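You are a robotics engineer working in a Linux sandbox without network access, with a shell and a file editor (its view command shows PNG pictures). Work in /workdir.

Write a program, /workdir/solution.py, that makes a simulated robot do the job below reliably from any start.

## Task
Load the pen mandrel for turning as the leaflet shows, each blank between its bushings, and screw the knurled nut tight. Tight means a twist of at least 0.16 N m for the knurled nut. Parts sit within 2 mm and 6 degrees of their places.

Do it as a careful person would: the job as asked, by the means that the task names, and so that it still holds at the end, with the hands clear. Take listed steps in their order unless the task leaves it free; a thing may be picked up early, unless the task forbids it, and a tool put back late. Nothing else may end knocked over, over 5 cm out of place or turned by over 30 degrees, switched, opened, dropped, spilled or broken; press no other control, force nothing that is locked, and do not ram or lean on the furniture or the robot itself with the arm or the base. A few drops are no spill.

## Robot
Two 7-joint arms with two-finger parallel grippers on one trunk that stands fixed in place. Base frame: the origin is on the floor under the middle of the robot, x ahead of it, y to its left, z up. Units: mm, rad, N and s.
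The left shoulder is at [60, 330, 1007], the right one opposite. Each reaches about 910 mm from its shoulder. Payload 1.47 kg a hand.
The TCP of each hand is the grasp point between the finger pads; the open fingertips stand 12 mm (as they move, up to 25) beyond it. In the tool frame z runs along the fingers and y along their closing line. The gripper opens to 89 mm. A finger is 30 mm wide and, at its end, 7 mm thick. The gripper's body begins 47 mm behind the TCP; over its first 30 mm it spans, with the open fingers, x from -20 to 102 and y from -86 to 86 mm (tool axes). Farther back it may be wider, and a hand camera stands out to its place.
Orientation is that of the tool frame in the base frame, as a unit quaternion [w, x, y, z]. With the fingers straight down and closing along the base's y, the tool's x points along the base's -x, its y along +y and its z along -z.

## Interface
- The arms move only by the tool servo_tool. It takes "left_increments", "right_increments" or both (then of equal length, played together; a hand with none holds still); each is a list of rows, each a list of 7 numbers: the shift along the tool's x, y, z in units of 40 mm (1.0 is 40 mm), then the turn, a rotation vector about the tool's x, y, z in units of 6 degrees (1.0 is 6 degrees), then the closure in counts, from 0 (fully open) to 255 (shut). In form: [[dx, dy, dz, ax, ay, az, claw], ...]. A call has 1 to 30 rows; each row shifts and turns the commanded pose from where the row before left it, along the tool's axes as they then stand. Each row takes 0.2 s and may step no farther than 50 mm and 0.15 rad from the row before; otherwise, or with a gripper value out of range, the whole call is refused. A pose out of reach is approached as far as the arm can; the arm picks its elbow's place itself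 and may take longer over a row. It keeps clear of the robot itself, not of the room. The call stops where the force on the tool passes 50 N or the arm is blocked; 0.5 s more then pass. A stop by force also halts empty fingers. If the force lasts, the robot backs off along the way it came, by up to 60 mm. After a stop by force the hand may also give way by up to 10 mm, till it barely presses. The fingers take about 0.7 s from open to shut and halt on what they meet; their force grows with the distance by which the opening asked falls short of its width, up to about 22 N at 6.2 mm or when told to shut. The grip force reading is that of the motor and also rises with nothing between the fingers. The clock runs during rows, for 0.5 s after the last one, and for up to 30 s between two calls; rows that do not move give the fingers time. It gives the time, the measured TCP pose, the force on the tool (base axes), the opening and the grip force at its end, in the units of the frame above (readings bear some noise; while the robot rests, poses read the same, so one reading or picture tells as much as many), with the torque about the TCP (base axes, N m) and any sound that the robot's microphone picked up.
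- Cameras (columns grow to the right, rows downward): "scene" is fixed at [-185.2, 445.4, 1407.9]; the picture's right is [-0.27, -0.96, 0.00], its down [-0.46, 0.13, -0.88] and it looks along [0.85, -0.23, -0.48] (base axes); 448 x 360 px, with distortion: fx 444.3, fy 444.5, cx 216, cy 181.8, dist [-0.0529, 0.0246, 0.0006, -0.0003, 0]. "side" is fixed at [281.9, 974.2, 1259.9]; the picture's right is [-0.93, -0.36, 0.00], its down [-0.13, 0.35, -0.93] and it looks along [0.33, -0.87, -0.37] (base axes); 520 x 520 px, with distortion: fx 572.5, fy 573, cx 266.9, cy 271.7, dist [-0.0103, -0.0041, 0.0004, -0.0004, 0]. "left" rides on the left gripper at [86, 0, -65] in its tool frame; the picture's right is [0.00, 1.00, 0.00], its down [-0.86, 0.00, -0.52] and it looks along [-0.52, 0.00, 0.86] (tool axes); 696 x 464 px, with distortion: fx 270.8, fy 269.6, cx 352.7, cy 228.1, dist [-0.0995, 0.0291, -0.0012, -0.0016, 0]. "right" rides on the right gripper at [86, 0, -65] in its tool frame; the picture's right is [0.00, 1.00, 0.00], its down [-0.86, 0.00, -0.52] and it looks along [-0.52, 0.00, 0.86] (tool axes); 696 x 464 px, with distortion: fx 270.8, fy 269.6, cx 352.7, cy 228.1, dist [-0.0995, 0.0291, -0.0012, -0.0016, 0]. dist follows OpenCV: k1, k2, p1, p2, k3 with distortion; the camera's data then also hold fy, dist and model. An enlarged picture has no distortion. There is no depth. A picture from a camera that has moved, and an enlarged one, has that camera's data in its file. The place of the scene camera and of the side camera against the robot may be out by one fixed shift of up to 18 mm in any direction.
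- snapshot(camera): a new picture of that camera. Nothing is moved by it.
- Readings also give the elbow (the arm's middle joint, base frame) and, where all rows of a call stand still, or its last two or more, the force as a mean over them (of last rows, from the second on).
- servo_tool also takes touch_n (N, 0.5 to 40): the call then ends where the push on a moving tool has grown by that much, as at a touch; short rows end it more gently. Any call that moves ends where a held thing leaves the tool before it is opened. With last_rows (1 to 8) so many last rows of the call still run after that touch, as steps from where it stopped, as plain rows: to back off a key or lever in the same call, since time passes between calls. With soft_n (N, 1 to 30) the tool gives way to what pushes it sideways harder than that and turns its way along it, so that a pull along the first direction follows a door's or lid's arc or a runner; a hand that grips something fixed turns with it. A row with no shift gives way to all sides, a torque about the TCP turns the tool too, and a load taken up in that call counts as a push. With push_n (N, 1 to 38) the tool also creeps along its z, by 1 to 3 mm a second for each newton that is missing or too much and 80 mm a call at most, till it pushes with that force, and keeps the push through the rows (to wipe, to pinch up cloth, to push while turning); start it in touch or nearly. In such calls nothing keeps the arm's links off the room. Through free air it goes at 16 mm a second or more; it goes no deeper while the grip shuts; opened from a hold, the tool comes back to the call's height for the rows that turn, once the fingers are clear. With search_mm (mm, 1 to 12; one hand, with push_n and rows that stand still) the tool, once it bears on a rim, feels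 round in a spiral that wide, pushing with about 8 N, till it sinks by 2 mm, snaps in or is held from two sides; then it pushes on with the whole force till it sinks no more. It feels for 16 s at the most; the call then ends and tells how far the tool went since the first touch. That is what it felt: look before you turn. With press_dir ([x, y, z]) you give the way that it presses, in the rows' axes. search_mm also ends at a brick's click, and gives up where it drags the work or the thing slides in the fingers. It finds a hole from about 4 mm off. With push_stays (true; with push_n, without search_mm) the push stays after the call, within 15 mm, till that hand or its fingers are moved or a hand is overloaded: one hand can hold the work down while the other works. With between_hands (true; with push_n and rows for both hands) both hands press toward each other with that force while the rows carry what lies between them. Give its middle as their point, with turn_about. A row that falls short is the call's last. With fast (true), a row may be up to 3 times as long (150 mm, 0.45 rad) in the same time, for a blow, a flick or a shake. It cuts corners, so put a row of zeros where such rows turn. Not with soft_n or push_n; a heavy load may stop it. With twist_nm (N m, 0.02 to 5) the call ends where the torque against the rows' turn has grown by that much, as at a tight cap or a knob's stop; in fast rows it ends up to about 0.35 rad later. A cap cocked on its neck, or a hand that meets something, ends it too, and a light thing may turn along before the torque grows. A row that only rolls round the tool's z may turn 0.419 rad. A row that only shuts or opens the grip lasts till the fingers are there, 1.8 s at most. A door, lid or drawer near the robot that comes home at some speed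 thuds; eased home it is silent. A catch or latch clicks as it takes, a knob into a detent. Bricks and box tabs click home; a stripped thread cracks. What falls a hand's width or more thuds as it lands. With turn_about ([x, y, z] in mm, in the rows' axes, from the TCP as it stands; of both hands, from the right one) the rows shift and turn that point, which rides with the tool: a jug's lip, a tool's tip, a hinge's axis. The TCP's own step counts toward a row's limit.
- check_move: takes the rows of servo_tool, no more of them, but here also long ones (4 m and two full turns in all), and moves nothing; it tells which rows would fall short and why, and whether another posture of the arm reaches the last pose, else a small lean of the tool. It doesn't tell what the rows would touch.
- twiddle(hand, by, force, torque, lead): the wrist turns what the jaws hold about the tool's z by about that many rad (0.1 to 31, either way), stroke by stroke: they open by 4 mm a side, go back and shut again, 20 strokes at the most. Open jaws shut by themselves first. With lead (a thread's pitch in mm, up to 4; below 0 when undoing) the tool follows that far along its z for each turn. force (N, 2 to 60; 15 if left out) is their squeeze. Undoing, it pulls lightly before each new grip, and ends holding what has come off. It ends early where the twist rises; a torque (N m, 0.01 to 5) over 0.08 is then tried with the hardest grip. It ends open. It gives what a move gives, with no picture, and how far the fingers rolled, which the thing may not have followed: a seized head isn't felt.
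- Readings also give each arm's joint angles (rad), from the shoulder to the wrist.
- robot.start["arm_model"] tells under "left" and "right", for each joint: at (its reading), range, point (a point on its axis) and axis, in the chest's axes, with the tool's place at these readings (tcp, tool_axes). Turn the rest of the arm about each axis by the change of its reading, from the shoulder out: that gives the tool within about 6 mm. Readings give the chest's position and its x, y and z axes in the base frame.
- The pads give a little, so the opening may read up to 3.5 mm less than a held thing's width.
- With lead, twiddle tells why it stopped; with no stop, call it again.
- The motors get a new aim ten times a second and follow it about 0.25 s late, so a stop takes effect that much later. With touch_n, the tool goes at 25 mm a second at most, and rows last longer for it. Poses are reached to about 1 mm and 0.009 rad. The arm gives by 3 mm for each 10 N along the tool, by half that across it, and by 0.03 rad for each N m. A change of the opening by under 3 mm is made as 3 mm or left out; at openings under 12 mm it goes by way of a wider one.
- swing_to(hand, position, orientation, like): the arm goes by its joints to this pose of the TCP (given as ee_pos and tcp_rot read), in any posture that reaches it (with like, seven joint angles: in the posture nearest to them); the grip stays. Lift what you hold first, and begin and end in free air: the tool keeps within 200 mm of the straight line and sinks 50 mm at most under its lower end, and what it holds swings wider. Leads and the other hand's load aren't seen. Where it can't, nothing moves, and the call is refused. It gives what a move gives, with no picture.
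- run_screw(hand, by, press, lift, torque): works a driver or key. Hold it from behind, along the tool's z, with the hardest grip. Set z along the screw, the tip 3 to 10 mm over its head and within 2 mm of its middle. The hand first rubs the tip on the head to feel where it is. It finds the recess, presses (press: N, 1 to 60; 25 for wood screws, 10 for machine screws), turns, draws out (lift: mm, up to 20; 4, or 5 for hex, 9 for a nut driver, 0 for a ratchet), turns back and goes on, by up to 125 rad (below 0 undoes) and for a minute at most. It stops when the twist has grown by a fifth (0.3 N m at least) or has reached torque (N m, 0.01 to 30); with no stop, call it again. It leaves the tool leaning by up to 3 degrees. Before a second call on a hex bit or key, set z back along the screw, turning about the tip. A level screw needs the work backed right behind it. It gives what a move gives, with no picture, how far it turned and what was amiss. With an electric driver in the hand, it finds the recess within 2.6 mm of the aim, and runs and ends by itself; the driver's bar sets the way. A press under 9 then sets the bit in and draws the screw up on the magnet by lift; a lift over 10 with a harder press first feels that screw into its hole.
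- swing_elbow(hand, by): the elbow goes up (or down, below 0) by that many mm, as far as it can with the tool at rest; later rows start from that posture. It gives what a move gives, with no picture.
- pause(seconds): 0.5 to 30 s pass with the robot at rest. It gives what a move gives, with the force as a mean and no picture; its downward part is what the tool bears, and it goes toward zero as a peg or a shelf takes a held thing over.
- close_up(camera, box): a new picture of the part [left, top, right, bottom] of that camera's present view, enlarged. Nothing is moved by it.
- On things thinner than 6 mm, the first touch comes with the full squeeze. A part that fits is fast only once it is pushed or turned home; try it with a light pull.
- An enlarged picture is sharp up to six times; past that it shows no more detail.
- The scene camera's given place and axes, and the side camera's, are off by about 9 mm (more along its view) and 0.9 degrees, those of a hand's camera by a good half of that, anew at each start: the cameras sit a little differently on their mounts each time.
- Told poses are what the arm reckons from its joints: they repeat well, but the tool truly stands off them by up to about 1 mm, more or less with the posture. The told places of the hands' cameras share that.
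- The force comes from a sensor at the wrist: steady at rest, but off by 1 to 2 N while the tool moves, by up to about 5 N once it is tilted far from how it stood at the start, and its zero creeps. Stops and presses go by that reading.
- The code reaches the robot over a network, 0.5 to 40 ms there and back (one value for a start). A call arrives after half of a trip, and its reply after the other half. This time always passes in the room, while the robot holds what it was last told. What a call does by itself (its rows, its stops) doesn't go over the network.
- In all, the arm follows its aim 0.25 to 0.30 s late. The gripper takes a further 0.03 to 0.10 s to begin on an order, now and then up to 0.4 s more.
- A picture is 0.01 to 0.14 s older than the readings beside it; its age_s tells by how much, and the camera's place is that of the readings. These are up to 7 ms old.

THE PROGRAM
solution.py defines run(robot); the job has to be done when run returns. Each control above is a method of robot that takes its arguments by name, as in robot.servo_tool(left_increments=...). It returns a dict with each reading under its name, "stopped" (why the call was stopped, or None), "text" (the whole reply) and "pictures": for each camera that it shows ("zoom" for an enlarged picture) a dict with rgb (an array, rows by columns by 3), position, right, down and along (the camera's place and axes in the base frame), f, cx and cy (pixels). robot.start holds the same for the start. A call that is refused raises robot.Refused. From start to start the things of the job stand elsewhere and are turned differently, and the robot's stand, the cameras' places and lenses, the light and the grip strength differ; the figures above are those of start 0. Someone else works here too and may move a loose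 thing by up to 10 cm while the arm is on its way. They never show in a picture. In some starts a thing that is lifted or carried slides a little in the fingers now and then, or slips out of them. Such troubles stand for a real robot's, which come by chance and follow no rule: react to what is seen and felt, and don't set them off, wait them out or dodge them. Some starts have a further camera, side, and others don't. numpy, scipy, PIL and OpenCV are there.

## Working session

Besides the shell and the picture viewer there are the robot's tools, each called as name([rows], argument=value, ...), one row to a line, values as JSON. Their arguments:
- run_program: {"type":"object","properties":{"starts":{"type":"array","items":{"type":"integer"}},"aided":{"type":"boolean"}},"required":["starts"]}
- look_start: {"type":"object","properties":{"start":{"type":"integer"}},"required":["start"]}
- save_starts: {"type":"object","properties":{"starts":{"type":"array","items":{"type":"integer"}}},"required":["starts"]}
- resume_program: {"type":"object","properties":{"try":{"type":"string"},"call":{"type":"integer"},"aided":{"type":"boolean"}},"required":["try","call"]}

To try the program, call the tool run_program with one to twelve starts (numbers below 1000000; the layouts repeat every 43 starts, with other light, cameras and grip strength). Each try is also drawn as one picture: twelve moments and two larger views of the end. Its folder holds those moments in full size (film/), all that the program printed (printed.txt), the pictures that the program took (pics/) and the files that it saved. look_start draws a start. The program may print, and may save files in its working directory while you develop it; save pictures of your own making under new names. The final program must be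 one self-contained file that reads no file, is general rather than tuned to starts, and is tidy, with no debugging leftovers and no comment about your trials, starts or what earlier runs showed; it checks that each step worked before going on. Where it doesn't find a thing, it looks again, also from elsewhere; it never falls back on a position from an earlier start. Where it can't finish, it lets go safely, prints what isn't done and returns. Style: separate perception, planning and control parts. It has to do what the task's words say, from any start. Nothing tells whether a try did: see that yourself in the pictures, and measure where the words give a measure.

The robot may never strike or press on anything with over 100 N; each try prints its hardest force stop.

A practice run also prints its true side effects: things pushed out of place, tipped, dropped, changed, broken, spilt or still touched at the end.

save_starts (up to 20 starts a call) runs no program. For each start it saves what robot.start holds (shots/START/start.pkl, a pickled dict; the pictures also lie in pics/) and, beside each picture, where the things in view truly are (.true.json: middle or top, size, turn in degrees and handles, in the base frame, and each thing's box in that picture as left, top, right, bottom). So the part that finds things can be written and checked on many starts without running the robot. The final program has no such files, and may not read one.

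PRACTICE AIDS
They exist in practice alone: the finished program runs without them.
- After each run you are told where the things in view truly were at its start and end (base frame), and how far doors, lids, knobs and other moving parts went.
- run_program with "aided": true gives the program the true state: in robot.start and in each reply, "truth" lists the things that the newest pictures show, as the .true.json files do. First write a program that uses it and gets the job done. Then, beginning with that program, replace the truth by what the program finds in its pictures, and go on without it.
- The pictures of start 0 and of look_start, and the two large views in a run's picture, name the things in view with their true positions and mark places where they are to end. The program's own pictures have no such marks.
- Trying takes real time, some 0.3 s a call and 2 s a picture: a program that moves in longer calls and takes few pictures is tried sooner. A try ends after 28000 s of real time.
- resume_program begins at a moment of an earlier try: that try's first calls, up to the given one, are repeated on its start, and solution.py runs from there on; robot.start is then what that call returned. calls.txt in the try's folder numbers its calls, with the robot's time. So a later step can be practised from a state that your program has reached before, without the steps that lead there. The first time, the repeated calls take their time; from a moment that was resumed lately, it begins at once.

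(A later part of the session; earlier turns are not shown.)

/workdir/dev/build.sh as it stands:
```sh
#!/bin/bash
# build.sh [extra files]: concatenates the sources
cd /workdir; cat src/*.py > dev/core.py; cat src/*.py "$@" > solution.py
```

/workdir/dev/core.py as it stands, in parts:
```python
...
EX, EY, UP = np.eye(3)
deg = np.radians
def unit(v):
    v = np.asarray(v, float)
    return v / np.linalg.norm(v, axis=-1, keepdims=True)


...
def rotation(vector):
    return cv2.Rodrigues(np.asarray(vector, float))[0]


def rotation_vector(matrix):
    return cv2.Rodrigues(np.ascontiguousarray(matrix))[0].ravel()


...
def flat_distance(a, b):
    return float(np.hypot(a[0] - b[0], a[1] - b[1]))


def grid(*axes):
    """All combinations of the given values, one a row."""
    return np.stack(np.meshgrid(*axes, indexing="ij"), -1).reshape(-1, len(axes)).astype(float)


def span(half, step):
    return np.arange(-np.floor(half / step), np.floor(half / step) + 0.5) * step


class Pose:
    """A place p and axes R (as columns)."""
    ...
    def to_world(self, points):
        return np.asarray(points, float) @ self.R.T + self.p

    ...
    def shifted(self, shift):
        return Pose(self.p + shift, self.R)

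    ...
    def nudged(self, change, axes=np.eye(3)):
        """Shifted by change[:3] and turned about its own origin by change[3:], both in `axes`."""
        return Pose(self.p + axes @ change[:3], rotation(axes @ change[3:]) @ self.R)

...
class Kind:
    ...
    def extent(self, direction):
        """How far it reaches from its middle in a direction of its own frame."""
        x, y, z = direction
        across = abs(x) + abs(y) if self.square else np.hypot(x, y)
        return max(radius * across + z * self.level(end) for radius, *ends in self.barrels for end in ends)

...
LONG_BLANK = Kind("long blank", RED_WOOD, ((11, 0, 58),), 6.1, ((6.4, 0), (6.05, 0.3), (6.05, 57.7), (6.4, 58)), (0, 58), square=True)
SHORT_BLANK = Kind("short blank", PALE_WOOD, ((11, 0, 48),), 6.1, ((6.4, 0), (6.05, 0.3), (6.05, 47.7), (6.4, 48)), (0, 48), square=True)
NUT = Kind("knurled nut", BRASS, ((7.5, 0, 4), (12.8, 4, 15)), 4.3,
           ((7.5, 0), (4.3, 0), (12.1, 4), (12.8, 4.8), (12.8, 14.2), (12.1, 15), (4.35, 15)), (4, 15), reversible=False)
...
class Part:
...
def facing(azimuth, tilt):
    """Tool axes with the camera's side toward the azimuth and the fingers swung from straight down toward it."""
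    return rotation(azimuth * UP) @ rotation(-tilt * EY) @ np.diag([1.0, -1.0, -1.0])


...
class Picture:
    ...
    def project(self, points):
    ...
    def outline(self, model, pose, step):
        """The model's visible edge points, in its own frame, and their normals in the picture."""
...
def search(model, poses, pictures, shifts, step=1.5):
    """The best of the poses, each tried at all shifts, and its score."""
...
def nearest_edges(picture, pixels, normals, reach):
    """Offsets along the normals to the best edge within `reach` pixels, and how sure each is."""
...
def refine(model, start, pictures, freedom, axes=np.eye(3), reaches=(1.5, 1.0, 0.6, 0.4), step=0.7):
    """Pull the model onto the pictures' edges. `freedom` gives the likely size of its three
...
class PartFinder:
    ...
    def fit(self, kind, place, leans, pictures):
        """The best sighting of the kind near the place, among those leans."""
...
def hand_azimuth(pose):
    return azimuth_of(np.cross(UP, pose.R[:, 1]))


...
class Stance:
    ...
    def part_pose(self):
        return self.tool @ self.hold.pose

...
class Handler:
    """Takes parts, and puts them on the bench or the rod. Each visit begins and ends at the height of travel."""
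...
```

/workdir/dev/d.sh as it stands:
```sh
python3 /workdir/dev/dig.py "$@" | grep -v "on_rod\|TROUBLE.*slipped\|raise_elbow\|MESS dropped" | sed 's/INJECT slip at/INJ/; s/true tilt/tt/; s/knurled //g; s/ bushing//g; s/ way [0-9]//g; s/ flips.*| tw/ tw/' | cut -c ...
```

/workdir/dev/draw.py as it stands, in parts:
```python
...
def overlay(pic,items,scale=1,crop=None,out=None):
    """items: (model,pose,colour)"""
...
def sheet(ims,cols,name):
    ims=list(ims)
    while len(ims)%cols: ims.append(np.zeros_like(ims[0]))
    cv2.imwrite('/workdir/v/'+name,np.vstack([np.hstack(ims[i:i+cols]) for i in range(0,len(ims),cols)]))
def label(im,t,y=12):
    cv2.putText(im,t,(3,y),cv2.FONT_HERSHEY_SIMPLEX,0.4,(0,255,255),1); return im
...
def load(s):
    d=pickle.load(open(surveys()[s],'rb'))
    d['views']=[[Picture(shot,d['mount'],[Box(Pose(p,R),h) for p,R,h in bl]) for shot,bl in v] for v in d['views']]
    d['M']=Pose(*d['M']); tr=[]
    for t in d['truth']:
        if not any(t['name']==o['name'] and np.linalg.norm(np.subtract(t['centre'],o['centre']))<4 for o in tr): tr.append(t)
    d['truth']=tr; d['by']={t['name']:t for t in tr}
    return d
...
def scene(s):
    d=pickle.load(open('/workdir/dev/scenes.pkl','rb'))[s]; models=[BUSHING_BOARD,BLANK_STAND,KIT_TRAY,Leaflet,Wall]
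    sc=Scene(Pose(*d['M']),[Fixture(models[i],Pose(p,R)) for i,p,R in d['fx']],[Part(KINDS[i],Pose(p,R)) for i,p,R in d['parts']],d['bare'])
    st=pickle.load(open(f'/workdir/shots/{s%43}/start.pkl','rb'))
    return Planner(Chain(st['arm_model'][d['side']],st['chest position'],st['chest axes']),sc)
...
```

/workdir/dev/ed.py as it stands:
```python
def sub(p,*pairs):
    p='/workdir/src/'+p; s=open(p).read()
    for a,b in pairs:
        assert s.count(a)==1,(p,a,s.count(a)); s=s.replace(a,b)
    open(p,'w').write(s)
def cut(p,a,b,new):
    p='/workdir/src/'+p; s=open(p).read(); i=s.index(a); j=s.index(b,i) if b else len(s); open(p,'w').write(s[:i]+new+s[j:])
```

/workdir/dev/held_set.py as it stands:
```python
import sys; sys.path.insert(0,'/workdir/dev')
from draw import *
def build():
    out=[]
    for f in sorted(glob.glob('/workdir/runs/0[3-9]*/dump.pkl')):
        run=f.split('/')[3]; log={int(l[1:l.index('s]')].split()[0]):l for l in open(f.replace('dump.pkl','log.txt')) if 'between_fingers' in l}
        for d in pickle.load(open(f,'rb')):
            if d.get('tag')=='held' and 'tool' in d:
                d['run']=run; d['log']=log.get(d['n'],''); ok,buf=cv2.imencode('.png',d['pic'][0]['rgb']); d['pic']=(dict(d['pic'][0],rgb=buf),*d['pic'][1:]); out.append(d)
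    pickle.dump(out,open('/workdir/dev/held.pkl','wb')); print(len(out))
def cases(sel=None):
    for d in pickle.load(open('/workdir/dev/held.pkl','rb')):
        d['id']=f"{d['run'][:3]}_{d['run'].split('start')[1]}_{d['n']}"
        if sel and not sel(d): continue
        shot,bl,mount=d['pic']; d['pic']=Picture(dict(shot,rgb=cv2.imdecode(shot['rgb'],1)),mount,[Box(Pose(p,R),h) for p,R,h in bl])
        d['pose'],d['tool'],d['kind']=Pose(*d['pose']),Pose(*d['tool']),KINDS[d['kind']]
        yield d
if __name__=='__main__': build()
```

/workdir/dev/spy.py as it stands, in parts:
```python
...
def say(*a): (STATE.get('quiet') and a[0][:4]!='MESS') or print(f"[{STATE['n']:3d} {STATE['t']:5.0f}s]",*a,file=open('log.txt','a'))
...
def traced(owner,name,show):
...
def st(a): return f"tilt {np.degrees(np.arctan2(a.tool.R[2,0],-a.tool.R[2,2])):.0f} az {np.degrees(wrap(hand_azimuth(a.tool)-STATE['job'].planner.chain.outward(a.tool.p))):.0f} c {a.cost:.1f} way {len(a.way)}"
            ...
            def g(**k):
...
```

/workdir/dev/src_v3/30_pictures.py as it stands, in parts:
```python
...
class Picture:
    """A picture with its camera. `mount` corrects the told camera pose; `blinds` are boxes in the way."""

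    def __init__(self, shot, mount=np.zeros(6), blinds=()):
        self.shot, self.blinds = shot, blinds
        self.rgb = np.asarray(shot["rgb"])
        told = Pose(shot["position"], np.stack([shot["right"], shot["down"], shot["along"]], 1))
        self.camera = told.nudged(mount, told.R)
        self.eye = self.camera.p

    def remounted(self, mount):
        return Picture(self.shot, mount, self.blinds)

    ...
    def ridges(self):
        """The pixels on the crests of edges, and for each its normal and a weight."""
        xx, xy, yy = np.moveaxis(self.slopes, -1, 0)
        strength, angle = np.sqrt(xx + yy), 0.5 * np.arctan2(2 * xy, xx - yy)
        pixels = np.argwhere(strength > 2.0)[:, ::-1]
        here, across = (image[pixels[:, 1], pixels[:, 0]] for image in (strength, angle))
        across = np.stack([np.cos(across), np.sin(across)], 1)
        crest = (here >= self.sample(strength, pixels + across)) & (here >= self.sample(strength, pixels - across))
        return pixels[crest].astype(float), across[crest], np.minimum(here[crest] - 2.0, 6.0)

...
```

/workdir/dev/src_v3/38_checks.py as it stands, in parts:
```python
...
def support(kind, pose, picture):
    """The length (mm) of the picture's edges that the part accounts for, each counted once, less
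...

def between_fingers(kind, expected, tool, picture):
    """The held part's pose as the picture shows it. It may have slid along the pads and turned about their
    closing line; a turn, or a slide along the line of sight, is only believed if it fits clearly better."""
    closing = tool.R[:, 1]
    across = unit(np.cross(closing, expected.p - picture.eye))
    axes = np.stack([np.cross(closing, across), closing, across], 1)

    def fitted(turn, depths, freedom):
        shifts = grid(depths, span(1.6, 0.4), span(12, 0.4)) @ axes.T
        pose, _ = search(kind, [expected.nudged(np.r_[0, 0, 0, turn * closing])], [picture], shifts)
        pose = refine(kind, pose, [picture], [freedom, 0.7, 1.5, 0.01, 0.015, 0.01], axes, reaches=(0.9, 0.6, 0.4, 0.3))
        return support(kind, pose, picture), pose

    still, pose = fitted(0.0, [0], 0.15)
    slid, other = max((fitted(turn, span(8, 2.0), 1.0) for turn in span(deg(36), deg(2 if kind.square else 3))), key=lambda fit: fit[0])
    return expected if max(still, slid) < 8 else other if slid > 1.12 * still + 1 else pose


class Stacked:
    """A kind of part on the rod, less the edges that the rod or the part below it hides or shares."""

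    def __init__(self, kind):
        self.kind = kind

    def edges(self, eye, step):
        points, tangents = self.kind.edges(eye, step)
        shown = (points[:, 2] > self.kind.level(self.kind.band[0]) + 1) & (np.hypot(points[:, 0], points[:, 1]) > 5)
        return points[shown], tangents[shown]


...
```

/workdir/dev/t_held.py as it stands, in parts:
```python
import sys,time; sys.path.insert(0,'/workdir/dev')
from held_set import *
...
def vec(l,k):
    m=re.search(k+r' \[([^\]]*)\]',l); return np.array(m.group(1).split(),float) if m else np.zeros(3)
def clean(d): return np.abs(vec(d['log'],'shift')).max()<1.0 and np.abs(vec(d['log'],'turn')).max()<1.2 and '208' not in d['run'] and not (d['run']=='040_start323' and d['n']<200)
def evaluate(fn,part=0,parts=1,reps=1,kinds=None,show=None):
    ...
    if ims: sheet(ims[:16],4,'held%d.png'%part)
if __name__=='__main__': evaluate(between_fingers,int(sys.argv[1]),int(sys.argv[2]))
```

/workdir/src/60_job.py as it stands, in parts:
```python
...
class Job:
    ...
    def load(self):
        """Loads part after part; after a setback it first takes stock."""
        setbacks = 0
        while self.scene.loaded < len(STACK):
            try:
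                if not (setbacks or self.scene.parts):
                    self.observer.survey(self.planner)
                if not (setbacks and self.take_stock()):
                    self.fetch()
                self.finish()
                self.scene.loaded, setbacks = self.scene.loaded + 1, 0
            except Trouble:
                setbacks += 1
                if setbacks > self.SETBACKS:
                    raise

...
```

```bash
cd /workdir && cat > /tmp/new.py <<'EOF'
import sys; sys.path.insert(0,'/workdir/dev')
from t_held import *
LAM=0.0
class Pinched:
    def __init__(self, kind, closing):
        self.kind, self.closing = kind, closing
    def edges(self, eye, step):
        points, tangents = self.kind.edges(eye, step)
        free = np.abs(points @ self.closing) < self.kind.extent(self.closing) - 1.5
        return points[free], tangents[free]
def support2(kind, pose, picture, parts=False):
    scale = picture.scale(pose.p)
    local, normals = picture.outline(kind, pose, 1 / scale)
    if len(local) < 20:
        return 0.0
    pixels, play = picture.project(pose.to_world(local)), 0.7 + 0.2 * scale
    offsets, sureness = nearest_edges(picture, pixels, normals, 3 * play)
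    crowds = [KDTree(points).query_ball_point(points, 1.6, return_length=True) for points in (pixels + offsets[:, None] * normals, pixels)]
    a=float((sureness * np.exp(-0.5 * (offsets / play) ** 2) / crowds[0] - 0.3 / crowds[1]).sum() * 3.2 / scale)
    if not parts: return a
    ridges, _, weights = picture.ridges
    mask=np.zeros(picture.rgb.shape[:2],np.uint8); cv2.fillConvexPoly(mask,cv2.convexHull(pixels.round().astype(np.int32)),1)
    inside=(mask[ridges[:,1].astype(int),ridges[:,0].astype(int)]>0)&(weights>5.9)
    gaps = KDTree(pixels).query(ridges[inside])[0]
    b=float((1-np.exp(-0.5 * (gaps / (2*play)) ** 2)).sum())/scale
    return (a,b) if parts else a-LAM*b*kind.square
def fits(kind, expected, tool, picture):
    closing = tool.R[:, 1]; model=Pinched(kind,closing@expected.R)
    across = unit(np.cross(closing, expected.p - picture.eye))
    axes = np.stack([np.cross(closing, across), closing, across], 1)
    def fitted(turn, depths, freedom):
        shifts = grid(depths, span(1.6, 0.4), span(12, 0.4)) @ axes.T
        pose, _ = search(model, [expected.nudged(np.r_[0, 0, 0, turn * closing])], [picture], shifts)
        pose = refine(model, pose, [picture], [freedom, 0.7, 1.5, 0.01, 0.015, 0.01], axes, reaches=(0.9, 0.6, 0.4, 0.3))
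        return support2(model, pose, picture), pose
    return fitted,model
if __name__=='__main__':
  ims=[]
  for d in cases(lambda d:d['id'] in('040_323_120','040_323_166','036_213_116','032_208_111','040_323_283','035_177_109')):
    kind,expected,tool,picture=d['kind'],d['pose'],d['tool'],d['pic']; fitted,model=fits(kind,expected,tool,d['pic'])
    print(d['id'],kind.name); rs=[]
    for turn in range(-24,25,2):
        s,p=fitted(deg(turn),span(12,2.0),1.0); rs.append((s,p,turn))
    print('  '.join(f"{t}:{support2(model,p,picture,True)[0]:.0f}/{support2(model,p,picture,True)[1]:.0f}" for s,p,t in rs))
    best=max(rs,key=lambda r:r[0]); print('   best',best[2],(best[1].p-expected.p)@tool.R)
    ims.append(label(overlay(picture,[(model,best[1],(0,255,0))],crop=(best[1].p,36),out=440),d['id']))
  sheet(ims,3,'a.png')
EOF
python3 /tmp/new.py
```

```text
032_208_111 long blank
-24:-5/158  -22:9/123  -20:10/121  -18:25/125  -16:28/113  -14:43/86  -12:34/113  -10:25/66  -8:25/61  -6:22/60  -4:19/58  -2:21/58  0:14/49  2:44/36  4:31/42  6:24/41  8:20/64  10:9/35  12:18/36  14:9/40  16:27/43  18:22/44  20:11/44  22:24/43  24:25/43
   best 2 [-0.77  0.38  0.16]
035_177_109 spacer
-24:7/58  -22:9/26  -20:5/39  -18:7/31  -16:9/27  -14:10/28  -12:9/29  -10:10/30  -8:15/27  -6:19/24  -4:28/21  -2:31/13  0:34/13  2:30/11  4:25/11  6:23/9  8:23/8  10:19/10  12:16/12  14:13/12  16:8/21  18:9/27  20:6/23  22:6/24  24:6/25
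   best 0 [-1.04 -0.44 -5.83]
040_323_120 long blank
-24:9/145  -22:-1/196  -20:5/172  -18:-3/49  -16:23/28  -14:22/30  -12:23/32  -10:25/33  -8:8/50  -6:23/33  -4:24/24  -2:23/29  0:27/31  2:31/30  4:18/31  6:21/29  8:20/36  10:37/24  12:28/48  14:27/63  16:29/68  18:36/79  20:45/87  22:45/88  24:29/118
   best 20 [5.75 1.28 2.85]
040_323_166 long blank
-24:5/253  -22:-10/190  -20:9/168  -18:10/156  -16:14/166  -14:25/193  -12:26/165  -10:43/128  -8:28/109  -6:33/107  -4:35/107  -2:29/100  0:25/92  2:27/74  4:28/44  6:35/21  8:28/24  10:8/26  12:29/26  14:34/25  16:29/24  18:20/25  20:23/27  22:24/28  24:5/41
   best -10 [ -1.97   0.66 -12.22]
040_323_283 short blank
-24:8/123  -22:9/115  -20:10/109  -18:23/101  -16:40/129  -14:26/119  -12:31/93  -10:33/85  -8:40/77  -6:37/71  -4:36/61  -2:37/47  0:41/24  2:52/8  4:38/9  6:33/10  8:44/10  10:37/11  12:25/12  14:37/14  16:39/13  18:31/13  20:26/15  22:26/15  24:17/15
   best 2 [-2.26 -0.08  1.54]
```

View /workdir/v/a.png

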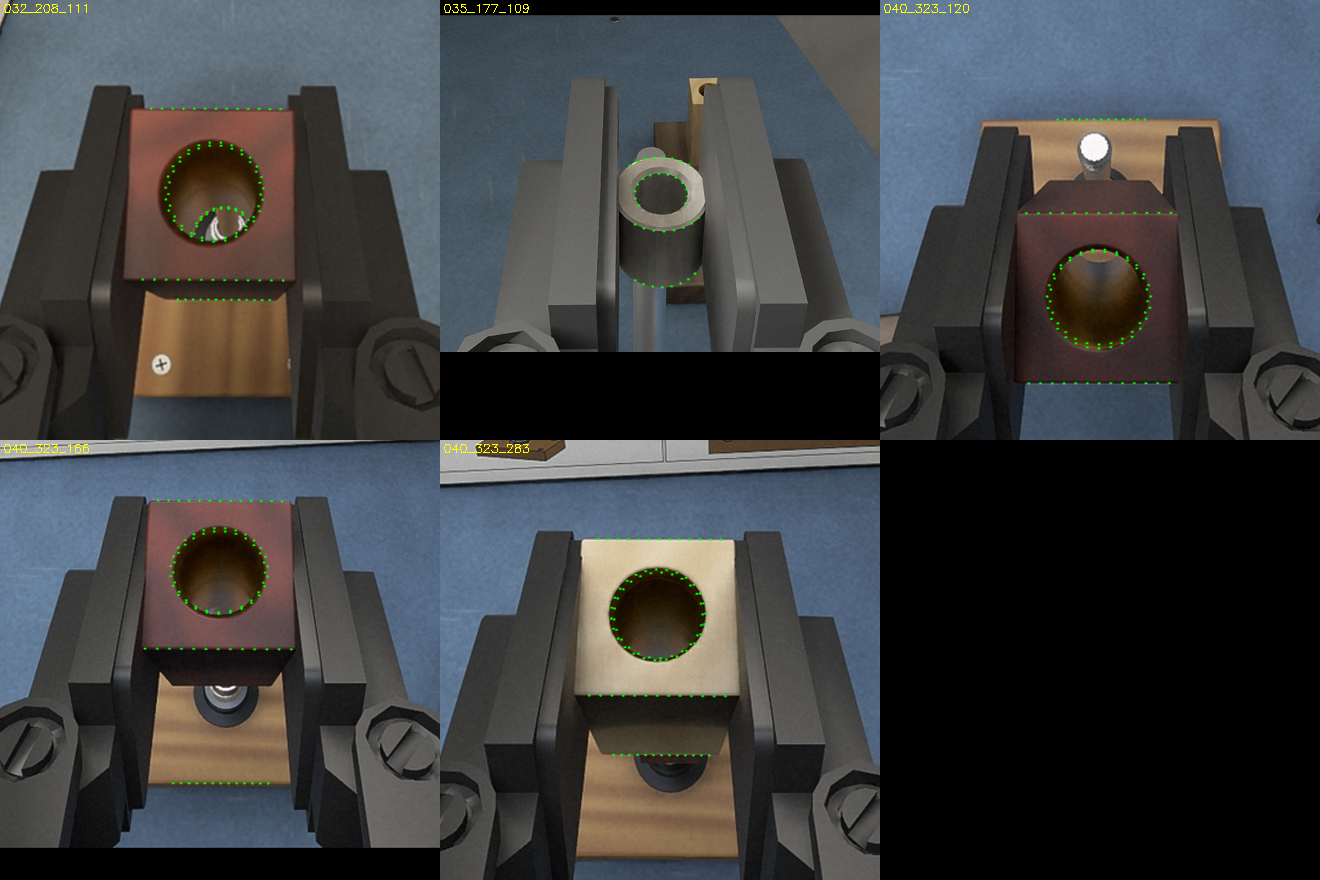

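```bash
cd /workdir && cat > /tmp/new2.py <<'EOF'
import sys; sys.path.insert(0,'/tmp')
from new import *
def bf(kind, expected, tool, picture, verbose=False):
    closing = tool.R[:, 1]; model=Pinched(kind,closing@expected.R)
    across = unit(np.cross(closing, expected.p - picture.eye))
    axes = np.stack([np.cross(closing, across), closing, across], 1)
    def fitted(turn, depths, freedom):
        shifts = grid(depths, span(1.6, 0.4), span(12, 0.3)) @ axes.T
        pose, _ = search(model, [expected.nudged(np.r_[0, 0, 0, turn * closing])], [picture], shifts)
        pose = refine(model, pose, [picture], [freedom, 0.7, 1.5, 0.01, 0.02, 0.01], axes, reaches=(0.9, 0.6, 0.4, 0.3))
        a,b=support2(model, pose, picture,True)
        return a-0.25*b*kind.square-0.15*np.degrees(abs(turn)), pose,a,b,np.degrees(turn)
    still, pose,sa,sb,_ = fitted(0.0, [0], 0.15)
    rs=[fitted(turn, span(12, 2.0), 1.0) for turn in span(deg(20 if kind.square else 30), deg(1 if kind.square else 3))]
    slid, other,a,b,t = max(rs, key=lambda fit: fit[0])
    if verbose: print(f'  still {still:.0f}={sa:.0f}/{sb:.0f} |','  '.join(f"{r[4]:.0f}:{r[0]:.0f}={r[2]:.0f}/{r[3]:.0f}" for r in sorted(rs,key=lambda r:-r[0])[:8]))
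    return expected if max(sa, a) < 8 else other if slid > still + 0.12*sa + 1 else pose
if __name__=='__main__':
  if len(sys.argv)>1: evaluate(bf,int(sys.argv[1]),2,2,[LONG_BLANK,SHORT_BLANK],1.5)
  else:
   for d in cases(lambda d:d['id'] in('040_323_120','040_323_166','032_208_111','040_323_283','040_323_122','040_323_168','040_323_170','040_323_126')):
    print(d['id']); t0=time.time(); p=bf(d['kind'],d['pose'],d['tool'],d['pic'],True); print('  ',(p.p-d['pose'].p)@d['tool'].R,time.time()-t0)
EOF
export OMP_NUM_THREADS=1 OPENBLAS_NUM_THREADS=1; python3 /tmp/new2.py;  python3 /tmp/new2.py 0 > /tmp/h0 & python3 /tmp/new2.py 1 > /tmp/h1; wait; cat /tmp/h0 /tmp/h1
```

```text
032_208_111
  still 6=19/49 | 2:32=43/40  -13:20=44/86  -14:20=43/84  6:20=32/43  8:16=27/40  4:16=27/41  11:14=24/33  17:14=27/43
   [-0.76  0.51  0.15] 3.8911523818969727
040_323_120
  still -2=11/53 | 9:33=41/24  0:23=30/30  20:21=45/87  2:20=28/31  3:20=28/31  -10:20=28/29  -1:19=27/31  1:18=26/31
   [-4.38  1.28  4.54] 3.555359363555908
040_323_122
  still 15=32/67 | -11:34=47/46  -13:33=46/45  -12:33=46/46  6:24=47/89  5:24=47/88  -18:17=32/50  -19:16=32/52  -20:16=32/51
   [-10.29  -0.19   1.67] 3.39045786857605
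040_323_126
  still 10=30/80 | -17:24=37/43  -3:21=36/61  -5:19=36/64  -4:19=36/67  -6:18=33/57  -2:17=35/68  -7:17=32/56  -8:17=32/55
   [-15.57  -0.27   3.35] 3.407181739807129
040_323_166
  still -6=20/104 | 6:29=35/22  14:26=34/25  13:25=33/26  9:22=29/24  17:21=30/24  16:20=29/24  15:19=28/25  7:17=25/26
   [-6.12  0.2   3.25] 3.5135416984558105
040_323_168
  still -1=32/130 | 16:39=47/23  17:36=45/25  8:25=41/59  9:25=41/59  20:17=28/30  10:15=30/56  14:14=28/46  15:14=26/42
   [-4.04  0.19 15.63] 3.520946502685547
040_323_170
  still -28=21/194 | 6:14=42/110  5:13=42/110  11:10=31/77  13:10=29/71  12:9=29/72  9:9=30/81  10:8=29/79  8:6=31/97
   [-2.88 -0.25  6.22] 3.5187153816223145
040_323_283
  still 28=35/27 | 2:49=51/8  3:49=51/8  1:48=51/9  7:41=44/10  8:40=44/10  4:35=38/9  9:35=39/11  10:35=39/11
   [-2.27 -0.08  1.54] 3.636988639831543
long blank     still n  14 lat med 0.26 >1.5: 0 >3: 0 | z med 0.01 >3: 0 | ang med 0.2 >4: 0 >8: 0
long blank     slid  n  28 lat med 0.26 >1.5: 0 >3: 0 | z med 0.20 >3: 0 | ang med 0.2 >4: 0 >8: 0
short blank    still n  18 lat med 0.08 >1.5: 0 >3: 0 | z med 0.01 >3: 0 | ang med 0.2 >4: 0 >8: 0
short blank    slid  n  36 lat med 0.10 >1.5: 0 >3: 0 | z med 0.42 >3: 0 | ang med 0.3 >4: 0 >8: 0
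time 336.96914529800415
long blank     still n   7 lat med 0.21 >1.5: 0 >3: 0 | z med 0.01 >3: 0 | ang med 0.3 >4: 0 >8: 0
long blank     slid  n  14 lat med 0.21 >1.5: 0 >3: 0 | z med 0.31 >3: 0 | ang med 0.3 >4: 0 >8: 0
short blank    still n   9 lat med 0.05 >1.5: 0 >3: 0 | z med 0.01 >3: 0 | ang med 0.1 >4: 0 >8: 0
short blank    slid  n  18 lat med 0.05 >1.5: 0 >3: 0 | z med 0.33 >3: 0 | ang med 0.2 >4: 0 >8: 0
time 177.30710554122925
```

```bash
cd /workdir && cat > /tmp/e2.py <<'EOF'
import sys; sys.path.insert(0,'/workdir/dev')
from ed import *
cut('38_checks.py','def between_fingers(','class Stacked:','''def clutter(kind, pose, picture):
    """The length (mm) of the strong edges that show within the part's outline where it has none."""
    scale = picture.scale(pose.p)
    local, _ = picture.outline(kind, pose, 1 / scale)
    if len(local) < 20:
        return 0.0
    pixels, (ridges, _, weights) = picture.project(pose.to_world(local)), picture.ridges
    within = cv2.fillConvexPoly(np.zeros(picture.rgb.shape[:2], np.uint8), cv2.convexHull(pixels.round().astype(np.int32)), 1)
    strong = ridges[(weights == Picture.STRONG) & (within[tuple(ridges[:, ::-1].astype(int).T)] > 0)]
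    gaps = KDTree(pixels).query(strong)[0]
    return float((1 - np.exp(-0.5 * (gaps / (1.4 + 0.4 * scale)) ** 2)).sum() / scale)


def between_fingers(kind, expected, tool, picture):
    """The held part's pose as the picture shows it. It may have slid along the pads and turned about their
    closing line; a turn, or a slide along the line of sight, is only believed if it fits clearly better."""
    closing = tool.R[:, 1]
    across = unit(np.cross(closing, expected.p - picture.eye))
    axes = np.stack([np.cross(closing, across), closing, across], 1)

    def fitted(turn, depths, freedom):
        shifts = grid(depths, span(1.6, 0.4), span(12, 0.4)) @ axes.T
        pose, _ = search(kind, [expected.nudged(np.r_[0, 0, 0, turn * closing])], [picture], shifts)
        pose = refine(kind, pose, [picture], [freedom, 0.7, 1.5, 0.01, 0.02, 0.01], axes, (0.9, 0.6, 0.4, 0.3))
        doubt = 8 * abs(turn) + (0.25 * clutter(kind, pose, picture) if kind.square else 0)
        return support(kind, pose, picture), doubt, pose

    turns, depths = (span(deg(20), deg(1)), span(12, 2.0)) if kind.square else (span(deg(30), deg(3)), span(8, 2.0))
    still, doubt, pose = fitted(0.0, [0], 0.15)
    slid, other_doubt, other = max((fitted(turn, depths, 1.0) for turn in turns), key=lambda fit: fit[0] - fit[1])
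    if max(still, slid) < 8:
        return expected
    return other if slid - other_doubt > 1.12 * still + 1 - doubt else pose


''')
sub('30_pictures.py',
 ('''boxes in the way."""

    def __init__''','''boxes in the way."""
    FAINT, STRONG = 2.0, 6.0    # the least strength of an edge, and the most that counts beyond it

    def __init__'''),
 ('np.argwhere(strength > 2.0)','np.argwhere(strength > self.FAINT)'),
 ('np.minimum(here[crest] - 2.0, 6.0)','np.minimum(here[crest] - self.FAINT, self.STRONG)'))
EOF
python3 /tmp/e2.py; dev/build.sh dev/spy.py; cat > /tmp/b.py <<'EOF'
import sys; sys.path.insert(0,'/workdir/dev')
from t_held import *
for d in cases(lambda d:not clean(d)):
    t0=time.time(); p=between_fingers(d['kind'],d['pose'],d['tool'],d['pic']); ax=facing(hand_azimuth(d['tool']),0)*[1,-1,-1]
    new=np.r_[(p.p-d['pose'].p)@ax,np.degrees(rotation_vector(p.R@d['pose'].R.T)@ax)[1]]; old=np.r_[vec(d['log'],'shift'),vec(d['log'],'turn')[1]]
    if np.abs(new-old).max()>1: print(d['id'],d['kind'].name,'new',new,'old',old,d['log'][d['log'].find('err'):].strip() if 'err' in d['log'] else '',f'{time.time()-t0:.1f}')
EOF
export OMP_NUM_THREADS=1 OPENBLAS_NUM_THREADS=1; python3 /tmp/b.py > /tmp/h0 & python3 dev/t_held.py 0 3 > /tmp/h1; wait; cat /tmp/h0 /tmp/h1
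```

```text
032_208_111 long blank new [-0.3  -0.28 -0.74 -1.89] old [  4.82  -0.19  -1.62 -11.94] err [ 2.9  -4.11 -3.11] true tilt 2 3.4
032_208_113 long blank new [-4.4   0.3   1.47 10.12] old [ 0.5   1.03 -0.04 -0.01] err [ 3.56 -3.15 -4.11] true tilt 10 3.4
032_208_120 long blank new [-5.32 -0.9   1.56 10.24] old [-0.37 -1.02 -0.02 -0.02] err [ 3.33 -3.31 -4.05] true tilt 10 3.3
032_208_129 long blank new [-4.91  0.12  1.77 10.17] old [-0.    0.53 -0.02 -0.02] err [ 2.86 -3.45 -4.5 ] true tilt 10 3.3
032_208_141 long blank new [-4.9  -0.45  1.95 10.07] old [-0.04 -0.71  0.01  0.01] err [ 1.85 -4.55 -3.78] true tilt 10 3.6
035_177_91 spacer new [-0.41 -0.39 -2.    0.  ] old [-0.41 -0.39 -2.   33.  ] err [-0.18  0.66 -2.54] true tilt 90 0.3
035_194_47 spacer new [-0.47  0.11  0.32  0.14] old [-1.58  0.04 -1.3  -3.1 ] err [-1.26  0.73 -0.76] true tilt 0 1.0
039_317_433 black bushing new [ 0.01 -0.8   0.01 -0.47] old [ 0.52 -0.76 -0.49  2.  ] err [ 1.49 -1.22 -1.39] true tilt 0 0.7
040_323_120 long blank new [ 0.13 -1.29 -6.32 -9.07] old [  6.07  -1.27   2.1  -20.87]  3.9
040_323_122 long blank new [-8.71  0.22 -5.71 11.77] old [ 4.47  0.43  4.31 -5.5 ]  4.0
040_323_126 long blank new [-14.13   0.26  -8.98  17.15] old [ 0.15 -0.17 -0.08 -0.38]  4.6
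040_323_166 long blank new [-0.   -0.2  -6.93 -5.8 ] old [-11.73  -0.66   4.03  10.68]  4.1
040_323_168 long blank new [ 13.34  -0.05  -7.54 -16.51] old [-4.63 -0.01  4.01  5.22]  4.1
040_323_170 long blank new [ 12.52   0.8   -8.45 -12.84] old [-0.05  0.06 -0.03 -0.05]  4.3
black bushing  still n   4 lat med 0.07 >1.5: 0 >3: 0 | z med 0.00 >3: 0 | ang med 0.4 >4: 0 >8: 0
black bushing  slid  n   4 lat med 0.26 >1.5: 0 >3: 0 | z med 0.62 >3: 0 | ang med 0.4 >4: 0 >8: 0
brass bushing  still n  13 lat med 0.04 >1.5: 0 >3: 0 | z med 0.00 >3: 0 | ang med 0.2 >4: 0 >8: 0
brass bushing  slid  n  13 lat med 0.30 >1.5: 1 >3: 0 | z med 1.06 >3: 0 | ang med 0.3 >4: 0 >8: 0
knurled nut    still n   9 lat med 0.10 >1.5: 0 >3: 0 | z med 0.01 >3: 0 | ang med 0.7 >4: 0 >8: 0
knurled nut    slid  n   9 lat med 0.20 >1.5: 1 >3: 0 | z med 0.09 >3: 0 | ang med 0.8 >4: 0 >8: 0
long blank     still n   5 lat med 0.05 >1.5: 0 >3: 0 | z med 0.00 >3: 0 | ang med 0.1 >4: 0 >8: 0
long blank     slid  n   5 lat med 0.23 >1.5: 0 >3: 0 | z med 0.46 >3: 0 | ang med 0.2 >4: 0 >8: 0
short blank    still n  12 lat med 0.05 >1.5: 0 >3: 0 | z med 0.00 >3: 0 | ang med 0.1 >4: 0 >8: 0
short blank    slid  n  12 lat med 0.06 >1.5: 0 >3: 0 | z med 0.51 >3: 0 | ang med 0.2 >4: 0 >8: 0
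spacer         still n  23 lat med 0.04 >1.5: 0 >3: 0 | z med 0.00 >3: 0 | ang med 0.2 >4: 0 >8: 0
spacer         slid  n  23 lat med 0.06 >1.5: 0 >3: 0 | z med 0.30 >3: 0 | ang med 0.3 >4: 0 >8: 0
steel bushing  still n  11 lat med 0.03 >1.5: 0 >3: 0 | z med 0.00 >3: 0 | ang med 0.2 >4: 0 >8: 0
steel bushing  slid  n  11 lat med 0.10 >1.5: 0 >3: 0 | z med 0.28 >3: 0 | ang med 0.3 >4: 0 >8: 0
time 221.7912256717682
```

```bash
cd /workdir && for d in runs/040_* runs/039_* runs/038_*; do echo -n "$d:$(ls $d/pics | grep -c 000_side.png) "; done; echo; cat > /tmp/e3.py <<'EOF'
import sys; sys.path.insert(0,'/workdir/dev')
from ed import *
sub('60_job.py',('''            except Trouble:
                setbacks += 1''','''            except (Trouble, self.robot.Refused):
                setbacks += 1'''))
EOF
python3 /tmp/e3.py; cat > dev/odd.py <<'EOF'

# forces rare paths: no mandrel in the first pictures; parts let go high / reported caught; the nut let go crooked
_spot=spot_mandrel; ODD=dict(spot=0,caught=set(),nut=0)
def spot_mandrel(pictures,step=4.0):
    ODD['spot']+=1
    r=[] if ODD['spot']==1 else _spot(pictures,step); say('ODD spot',[g.p for g in r]); return r
_onrod=Job.on_rod
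def onrod(self):
    part,gap=_onrod(self); i=self.scene.loaded
    if i in(1,2,4,5) and i not in ODD['caught']:
        ODD['caught'].add(i); say('ODD pretend caught',part.kind.name); return Part(part.kind,part.pose.shifted(3.5*UP)),gap+3.5
    return part,gap
Job.on_rod=onrod
traced(Planner,'regripping',lambda r,pl,part: 'NONE' if r is None else st(r))
_tight=Handler.tighten
def tight(self,stance):
    ODD['nut']+=1
    if ODD['nut']==1:
        c=stance.part_pose.p; R=rotation(deg(11)*stance.tool.R[:,0]); stance.tool=Pose(c+R@(stance.tool.p-c),R@stance.tool.R); say('ODD crooked twiddle')
    return _tight(self,stance)
Handler.tighten=tight
EOF
dev/build.sh dev/spy.py dev/odd.py
```

```text
runs/040_start319:1 runs/040_start320:1 runs/040_start321:1 runs/040_start322:1 runs/040_start323:1 runs/040_start324:1 runs/039_start315:1 runs/039_start316:1 runs/039_start317:1 runs/039_start318:1 runs/038_start311:1 runs/038_start312:1 runs/038_start313:1 runs/038_start314:1 
```

run_program(starts=[323,324], aided=true)

```text
start 323: the program ran to its end; ended at 782 s after 374 calls; force stops 0; side effects: none; picture: runs/041_start323/film.png
truly, at the start (base frame, mm): spacer middle [720.0, 28.0, 737.0], turned 129.0 degrees; steel bushing middle [554.0, -86.0, 754.0], turned -27.0 degrees; long pen blank middle [717.0, -386.0, 774.0], turned -11.0 degrees; brass bushing middle [558.0, -121.0, 758.0], turned -84.0 degrees; short pen blank middle [676.0, -430.0, 769.0], turned 178.0 degrees; black bushing middle [563.0, -171.0, 754.0], turned -84.0 degrees; spacer middle [767.0, -330.0, 737.0], turned 49.0 degrees; knurled nut middle [615.0, -166.0, 752.0], turned -84.0 degrees; bushing board middle [584.0, -119.0, 743.0], turned -84.0 degrees
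truly, at the end (base frame, mm): spacer middle [688.0, -250.0, 771.0], turned 131.0 degrees; steel bushing middle [688.0, -250.0, 787.0], turned 34.0 degrees; long pen blank middle [688.0, -250.0, 819.0], turned -89.0 degrees; brass bushing middle [688.0, -250.0, 854.0], turned -76.0 degrees; short pen blank middle [688.0, -250.0, 884.0], turned 179.0 degrees; black bushing middle [688.0, -250.0, 910.0], turned -86.0 degrees; spacer middle [688.0, -250.0, 927.0], turned 117.0 degrees; knurled nut middle [688.0, -250.0, 942.0], turned 146.0 degrees
The mandrel is loaded and its nut is tight.

start 324: the program ran to its end; ended at 717 s after 340 calls; force stops 0; side effects: none; picture: runs/041_start324/film.png
truly, at the start (base frame, mm): spacer middle [617.0, 279.0, 737.0], turned 159.0 degrees; steel bushing middle [459.0, 370.0, 754.0], turned -95.0 degrees; long pen blank middle [703.0, 235.0, 759.0], turned -4.0 degrees; brass bushing middle [497.0, 353.0, 758.0], turned 14.0 degrees; short pen blank middle [787.0, 123.0, 769.0], turned -21.0 degrees; black bushing middle [549.0, 316.0, 754.0], turned -24.0 degrees; spacer middle [409.0, 429.0, 737.0], turned 116.0 degrees; knurled nut middle [569.0, 364.0, 752.0], turned -24.0 degrees
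truly, at the end (base frame, mm): spacer middle [663.0, 310.0, 771.0], turned 144.0 degrees; steel bushing middle [664.0, 310.0, 787.0], turned -51.0 degrees; long pen blank middle [663.0, 310.0, 819.0], turned -135.0 degrees; brass bushing middle [663.0, 310.0, 854.0], turned 33.0 degrees; short pen blank middle [663.0, 310.0, 884.0], turned 45.0 degrees; black bushing middle [663.0, 310.0, 910.0], turned -40.0 degrees; spacer middle [663.0, 310.0, 927.0], turned 40.0 degrees; knurled nut middle [663.0, 310.0, 942.0], turned -168.0 degrees
The mandrel is loaded and its nut is tight.
```

```bash
cd /workdir && W=250 bash dev/d.sh 041; grep -h "twiddle\|nut" runs/041_start32*/log.txt | grep -v find_all | cut -c1-260; ls shots/*/pics/*side.png 2>/dev/null | wc -l; ls shots | wc -l
```

```text
== 041_start323
[ 0 0s] ODD spot []
[ 8 12s] ODD spot [array([ 690., -252., 748.]), array([602., 48., 748.]), array([ 866., -396., 748.])]
[ 41 46s] survey n=8
[ 41 46s] transfer spacer: tilt 12 az 0 c 0.1 w 15+16 -> bench lean 0 tilt 12 az -7 c 0.1 drop 0
[ 54 75s] between_fingers 0.27 shift [-1.37 -0.15 -1.76] turn [-0.04 -3.48 0.01] err [ 0.06 -0.59 -0.64] tt 0
[101 158s] touch_down True over goal 163.3
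[102 171s] feel_down over goal 83.4 lateral [-0.44 0.23] F [-0.13 0.33 -0.06]
[108 184s] ODD pretend caught steel
[108 184s] regripping tilt 62 az -7 c 0.2
[118 203s] feel_down over goal 4.6 lateral [-0.58 -0.25] F [-1.67 0.6 5.76]
[146 254s] ODD pretend caught long blank
[167 286s] touch_down True over goal 100.4
[168 298s] feel_down over goal 20.4 lateral [-0.7 -0.01] F [-0.55 -0.01 0.27]
[199 351s] ODD pretend caught short blank
[199 351s] regripping tilt 62 az -7 c 0.1
[210 377s] feel_down over goal 3.9 lateral [0.08 0.11] F [-0.43 -0.16 6.18]
[240 421s] ODD pretend caught black
[240 421s] regripping tilt 45 az -7 c 0.2
[249 447s] feel_down over goal 3.5 lateral [ 0.76 -0.24] F [-1.05 -0.31 5.71]
[265 472s] servo_tool stopped: stopped in row 24 (right hand): the held thing left the tool; the commanded pose is now the measured one
[289 486s] survey n=2
[289 486s] transfer spacer: tilt 0 az -23 c 5.9 w 15+16 -> bench lean 0 tilt 0 az -7 c 0.1 drop 0
[302 518s] descend HIGH carry
[329 559s] touch_down True over goal 20.6
[361 612s] ODD crooked twiddle
[374 782s] END loaded 8 cpu 55 rss 601
   rod 0.7:0.73 1.3:0.74 1.0:0.73 -1.1:0.74 1.0:0.73 1.6:0.72 0.4:0.71 1.0:0.78 0.4:0.78 0.1:0.25 1.0:0.69 8.8:0.61 2.2:0.62 | twiddle 33.1 | lifts 110 55 35 20 35 20 20 20 20 20
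== 041_start324
[ 0 0s] ODD spot []
[ 8 12s] ODD spot [array([670., 308., 748.]), array([490., 652., 748.]), array([990., 296., 748.])]
[ 41 43s] survey n=8
[ 91 142s] ODD pretend caught steel
[ 91 142s] regripping tilt 62 az 2 c 0.2
[102 174s] feel_down over goal 3.3 lateral [0.37 0.76] F [0.84 0.4 5.7 ]
[119 202s] servo_tool stopped: stopped in row 9 (left hand): the held thing left the tool; the commanded pose is now the measured one
[143 218s] survey long blank [744. 233. 738.] 90deg 0.62 n=6
[150 245s] identify long blank 0.70 [743.99 233.53 738.79] lean 90 err [-0.01 0.53 -2.21] tt 90
[150 245s] transfer long blank: tilt 65 az 6 c 3.1 w 22+16 -> bench lean 0 tilt -25 az 65 c 0.7 drop 0
[165 274s] descend HIGH carry
[194 328s] ODD pretend caught long blank
[213 356s] touch_down True over goal 100.4
[214 364s] feel_down over goal 20.9 lateral [-0.44 -0.06] F [0.31 0.27 0.48]
[216 366s] touch_down True over goal 3.5
[247 433s] ODD pretend caught short blank
[272 469s] ODD pretend caught black
[291 496s] touch_down True over goal 21.1
[323 547s] ODD crooked twiddle
[339 717s] END loaded 8 cpu 64 rss 602
   rod 0.7:0.78 1.0:0.75 0.7:0.75 13.9:0.17 0.1:0.62 1.0:0.72 0.4:0.72 0.1:0.78 0.1:0.71 8.8:0.65 1.9:0.65 | twiddle 33.1 | lifts 35 35 55 35 20 20 35 20
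[334   568s] transfer knurled nut: tilt 45 az -1 c 0.2 way 1 w 26+16 -> rod tilt 45 az 8 c 0.1 way 1 drop 0
[361   612s] on_rod knurled nut [8.8  0.61] err [ 1.29 -1.52 -7.63] true tilt 0
[361   612s] ODD crooked twiddle
[366   687s] twiddle 18.675 [688.5, -254.0, 963.3]
[367   758s] twiddle 14.364 [688.4, -253.1, 958.7]
[367   758s] twiddle stopped: the twist at the wrist rose to the torque asked for
[368   770s] twiddle 0.017 [688.6, -253.0, 958.8]
[368   770s] twiddle stopped: the twist at the wrist rose to the torque asked for
[372   778s] on_rod knurled nut [2.2  0.62] err [ 1.29 -1.52 -0.63] true tilt 0
[296   508s] transfer knurled nut: tilt 56 az -4 c 0.2 way 1 w 26+16 -> rod tilt 56 az -13 c 0.1 way 1 drop 0
[323   547s] on_rod knurled nut [8.8  0.65] err [ 0.21 -0.45 -9.71] true tilt 0
[323   547s] ODD crooked twiddle
[331   624s] twiddle 18.675 [662.5, 307.2, 963.1]
[332   694s] twiddle 14.382 [663.1, 307.3, 960.4]
[332   694s] twiddle stopped: the twist at the wrist rose to the torque asked for
[333   706s] twiddle 0.017 [663.2, 307.4, 960.6]
[333   706s] twiddle stopped: the twist at the wrist rose to the torque asked for
[337   713s] on_rod knurled nut [1.9  0.65] err [ 0.21 -0.45 -2.71] true tilt 0
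48
48
```

```bash
cd /workdir && cat > /tmp/c.py <<'EOF'
import sys; sys.path.insert(0,'/workdir/dev')
from draw import *
import json,os
for s in sorted(map(int,os.listdir('/workdir/shots'))):
    st=pickle.load(open(f'/workdir/shots/{s}/start.pkl','rb')); tr=[t for f in glob.glob(f'/workdir/shots/{s}/pics/*.true.json') for t in (lambda j:j if isinstance(j,list) else j.get('things',[]))(json.load(open(f))) if 'mandrel' in t['name'] and 'leaflet' not in t['name']]
    a=spot_mandrel([Picture(v) for k,v in st['pictures'].items()]); b=spot_mandrel([Picture(v) for k,v in st['pictures'].items() if k!='side'])
    c=np.array(tr[0]['centre']) if tr else a[0].p
    print(s,[round(flat_distance(g.p,c)) for g in a],[round(flat_distance(g.p,c)) for g in b],'' if tr else 'no truth',end=' | ')
EOF
python3 /tmp/c.py; cat > dev/odd.py <<'EOF'

# the nut is put on at a tilt that the program does not know of
ODD=dict(nut=0)
_bf=between_fingers
def between_fingers(kind,exp,tool,pic):
    r=_bf(kind,exp,tool,pic)
    if kind is NUT and not ODD['nut']:
        R=rotation(deg(14)*tool.R[:,1]*(1 if tool.p[1]>0 else -1)); c=r.to_world([0,0,-7.5]); r=Pose(c+R@(r.p-c),R@r.R); say('ODD nut tilt')
    return r
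_lg=Handler.let_go
def lg(self,o):
    if self.hold and self.hold.kind is NUT: ODD['nut']+=1
    _lg(self,o)
Handler.let_go=lg
EOF
dev/build.sh dev/spy.py dev/odd.py
```

```text
0 [0, 91, 277] [4, 88, 277] no truth | 1 [0, 92, 197] [0, 92, 197] no truth | 2 [0, 92, 92] [0, 92, 106] no truth | 3 [0, 91, 279] [0, 91, 92] no truth | 4 [0, 91, 212] [4, 88, 190] no truth | 5 [0, 91, 91] [0, 266, 91] no truth | 6 [0, 90, 328] [12, 92, 346] no truth | 7 [0, 91, 229] [9, 234, 100] no truth | 8 [0, 91, 302] [0, 91, 327] no truth | 9 [0, 92, 251] [0, 90, 166] no truth | 10 [0, 93, 176] [13, 79, 179] no truth | 11 [0, 107, 131] [0, 150, 192] no truth | 12 [0, 91, 92] [0, 91, 90] no truth | 13 [0, 289, 301] [0, 289, 306] no truth | 14 [0, 91, 91] [4, 271, 102] no truth | 15 [0, 252, 93] [4, 173, 94] no truth | 16 [0, 92, 209] [4, 91, 206] no truth | 17 [0, 303, 212] [0, 212, 274] no truth | 18 [0, 326, 230] [0, 326, 309] no truth | 19 [0, 92, 176] [6, 93, 181] no truth | 20 [0, 92, 186] [0, 92, 134] no truth | 21 [0, 91, 348] [0, 113, 343] no truth | 22 [0, 95, 185] [8, 99, 177] no truth | 23 [0, 357, 91] [4, 93, 369] no truth | 24 [0, 301, 94] [0, 92, 326] no truth | 25 [0, 92, 241] [0, 91, 241] no truth | 26 [0, 93, 200] [0, 90, 337] no truth | 27 [0, 91, 107] [6, 111, 91] no truth | 28 [0, 100, 92] [0, 100, 283] no truth | 29 [0, 98, 191] [0, 95, 184] no truth | 30 [0, 91, 91] [0, 91, 91] no truth | 31 [0, 91, 92] [4, 96, 196] no truth | 32 [0, 342, 330] [6, 347, 141] no truth | 33 [0, 96, 187] [0, 99, 187] no truth | 34 [0, 196, 97] [0, 196, 306] no truth | 35 [0, 92, 123] [0, 91, 152] no truth | 36 [0, 91, 91] [0, 91, 91] no truth | 37 [0, 90, 301] [4, 89, 294] no truth | 38 [0, 92, 91] [0, 92, 91] no truth | 39 [0, 363, 186] [0, 363, 185] no truth | 40 [0, 202, 167] [4, 186,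 265] no truth | 41 [0, 91, 92] [0, 90, 92] no truth | 42 [0, 91, 92] [0, 183, 92] no truth | 43 [0, 91, 91] [0, 91, 91] no truth | 44 [0, 154, 92] [0, 92, 92] no truth | 45 [0, 92, 92] [6, 88, 282] no truth | 86 [0, 91, 283] [38, 82, 283] no truth | 87 [0, 219, 91] [0, 219, 90] no truth | 
```

run_program(starts=[321,322], aided=true)

```text
start 321: the program ran to its end; ended at 607 s after 267 calls; force stops 0; side effects: none; picture: runs/042_start321/film.png
truly, at the start (base frame, mm): spacer middle [549.0, -256.0, 737.0], turned -132.0 degrees; steel bushing middle [610.0, -21.0, 754.0], turned -72.0 degrees; long pen blank middle [637.0, -376.0, 759.0], turned -44.0 degrees; brass bushing middle [626.0, -69.0, 758.0], turned -72.0 degrees; short pen blank middle [606.0, -474.0, 769.0], turned -106.0 degrees; black bushing middle [641.0, -116.0, 754.0], turned -72.0 degrees; spacer middle [557.0, -191.0, 737.0], turned 164.0 degrees; knurled nut middle [706.0, -111.0, 752.0], turned 97.0 degrees
truly, at the end (base frame, mm): spacer middle [688.0, -250.0, 771.0], turned -131.0 degrees; steel bushing middle [688.0, -250.0, 787.0], turned -86.0 degrees; long pen blank middle [688.0, -250.0, 819.0], turned -15.0 degrees; brass bushing middle [688.0, -250.0, 854.0], turned -74.0 degrees; short pen blank middle [688.0, -250.0, 884.0], turned -91.0 degrees; black bushing middle [688.0, -250.0, 910.0], turned -72.0 degrees; spacer middle [688.0, -250.0, 927.0], turned 133.0 degrees; knurled nut middle [688.0, -250.0, 942.0], turned -64.0 degrees
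The mandrel is loaded and its nut is tight.

start 322: the program ran to its end; ended at 655 s after 342 calls; force stops 0; side effects: none; picture: runs/042_start322/film.png
truly, at the start (base frame, mm): spacer middle [516.0, 335.0, 737.0], turned 81.0 degrees; steel bushing middle [448.0, 456.0, 754.0], turned -49.0 degrees; long pen blank middle [699.0, 223.0, 759.0], turned -168.0 degrees; brass bushing middle [481.0, 418.0, 758.0], turned -49.0 degrees; short pen blank middle [741.0, 59.0, 769.0], turned -128.0 degrees; black bushing middle [514.0, 380.0, 754.0], turned -49.0 degrees; spacer middle [442.0, 360.0, 737.0], turned 112.0 degrees; knurled nut middle [553.0, 415.0, 752.0], turned -49.0 degrees
truly, at the end (base frame, mm): spacer middle [663.0, 310.0, 771.0], turned 55.0 degrees; steel bushing middle [663.0, 310.0, 787.0], turned -141.0 degrees; long pen blank middle [663.0, 310.0, 819.0], turned -135.0 degrees; brass bushing middle [663.0, 310.0, 854.0], turned -71.0 degrees; short pen blank middle [664.0, 310.0, 884.0], turned -45.0 degrees; black bushing middle [663.0, 310.0, 910.0], turned -34.0 degrees; spacer middle [663.0, 310.0, 927.0], turned 67.0 degrees; knurled nut middle [663.0, 310.0, 942.0], turned -177.0 degrees
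The mandrel is loaded and its nut is tight.
```

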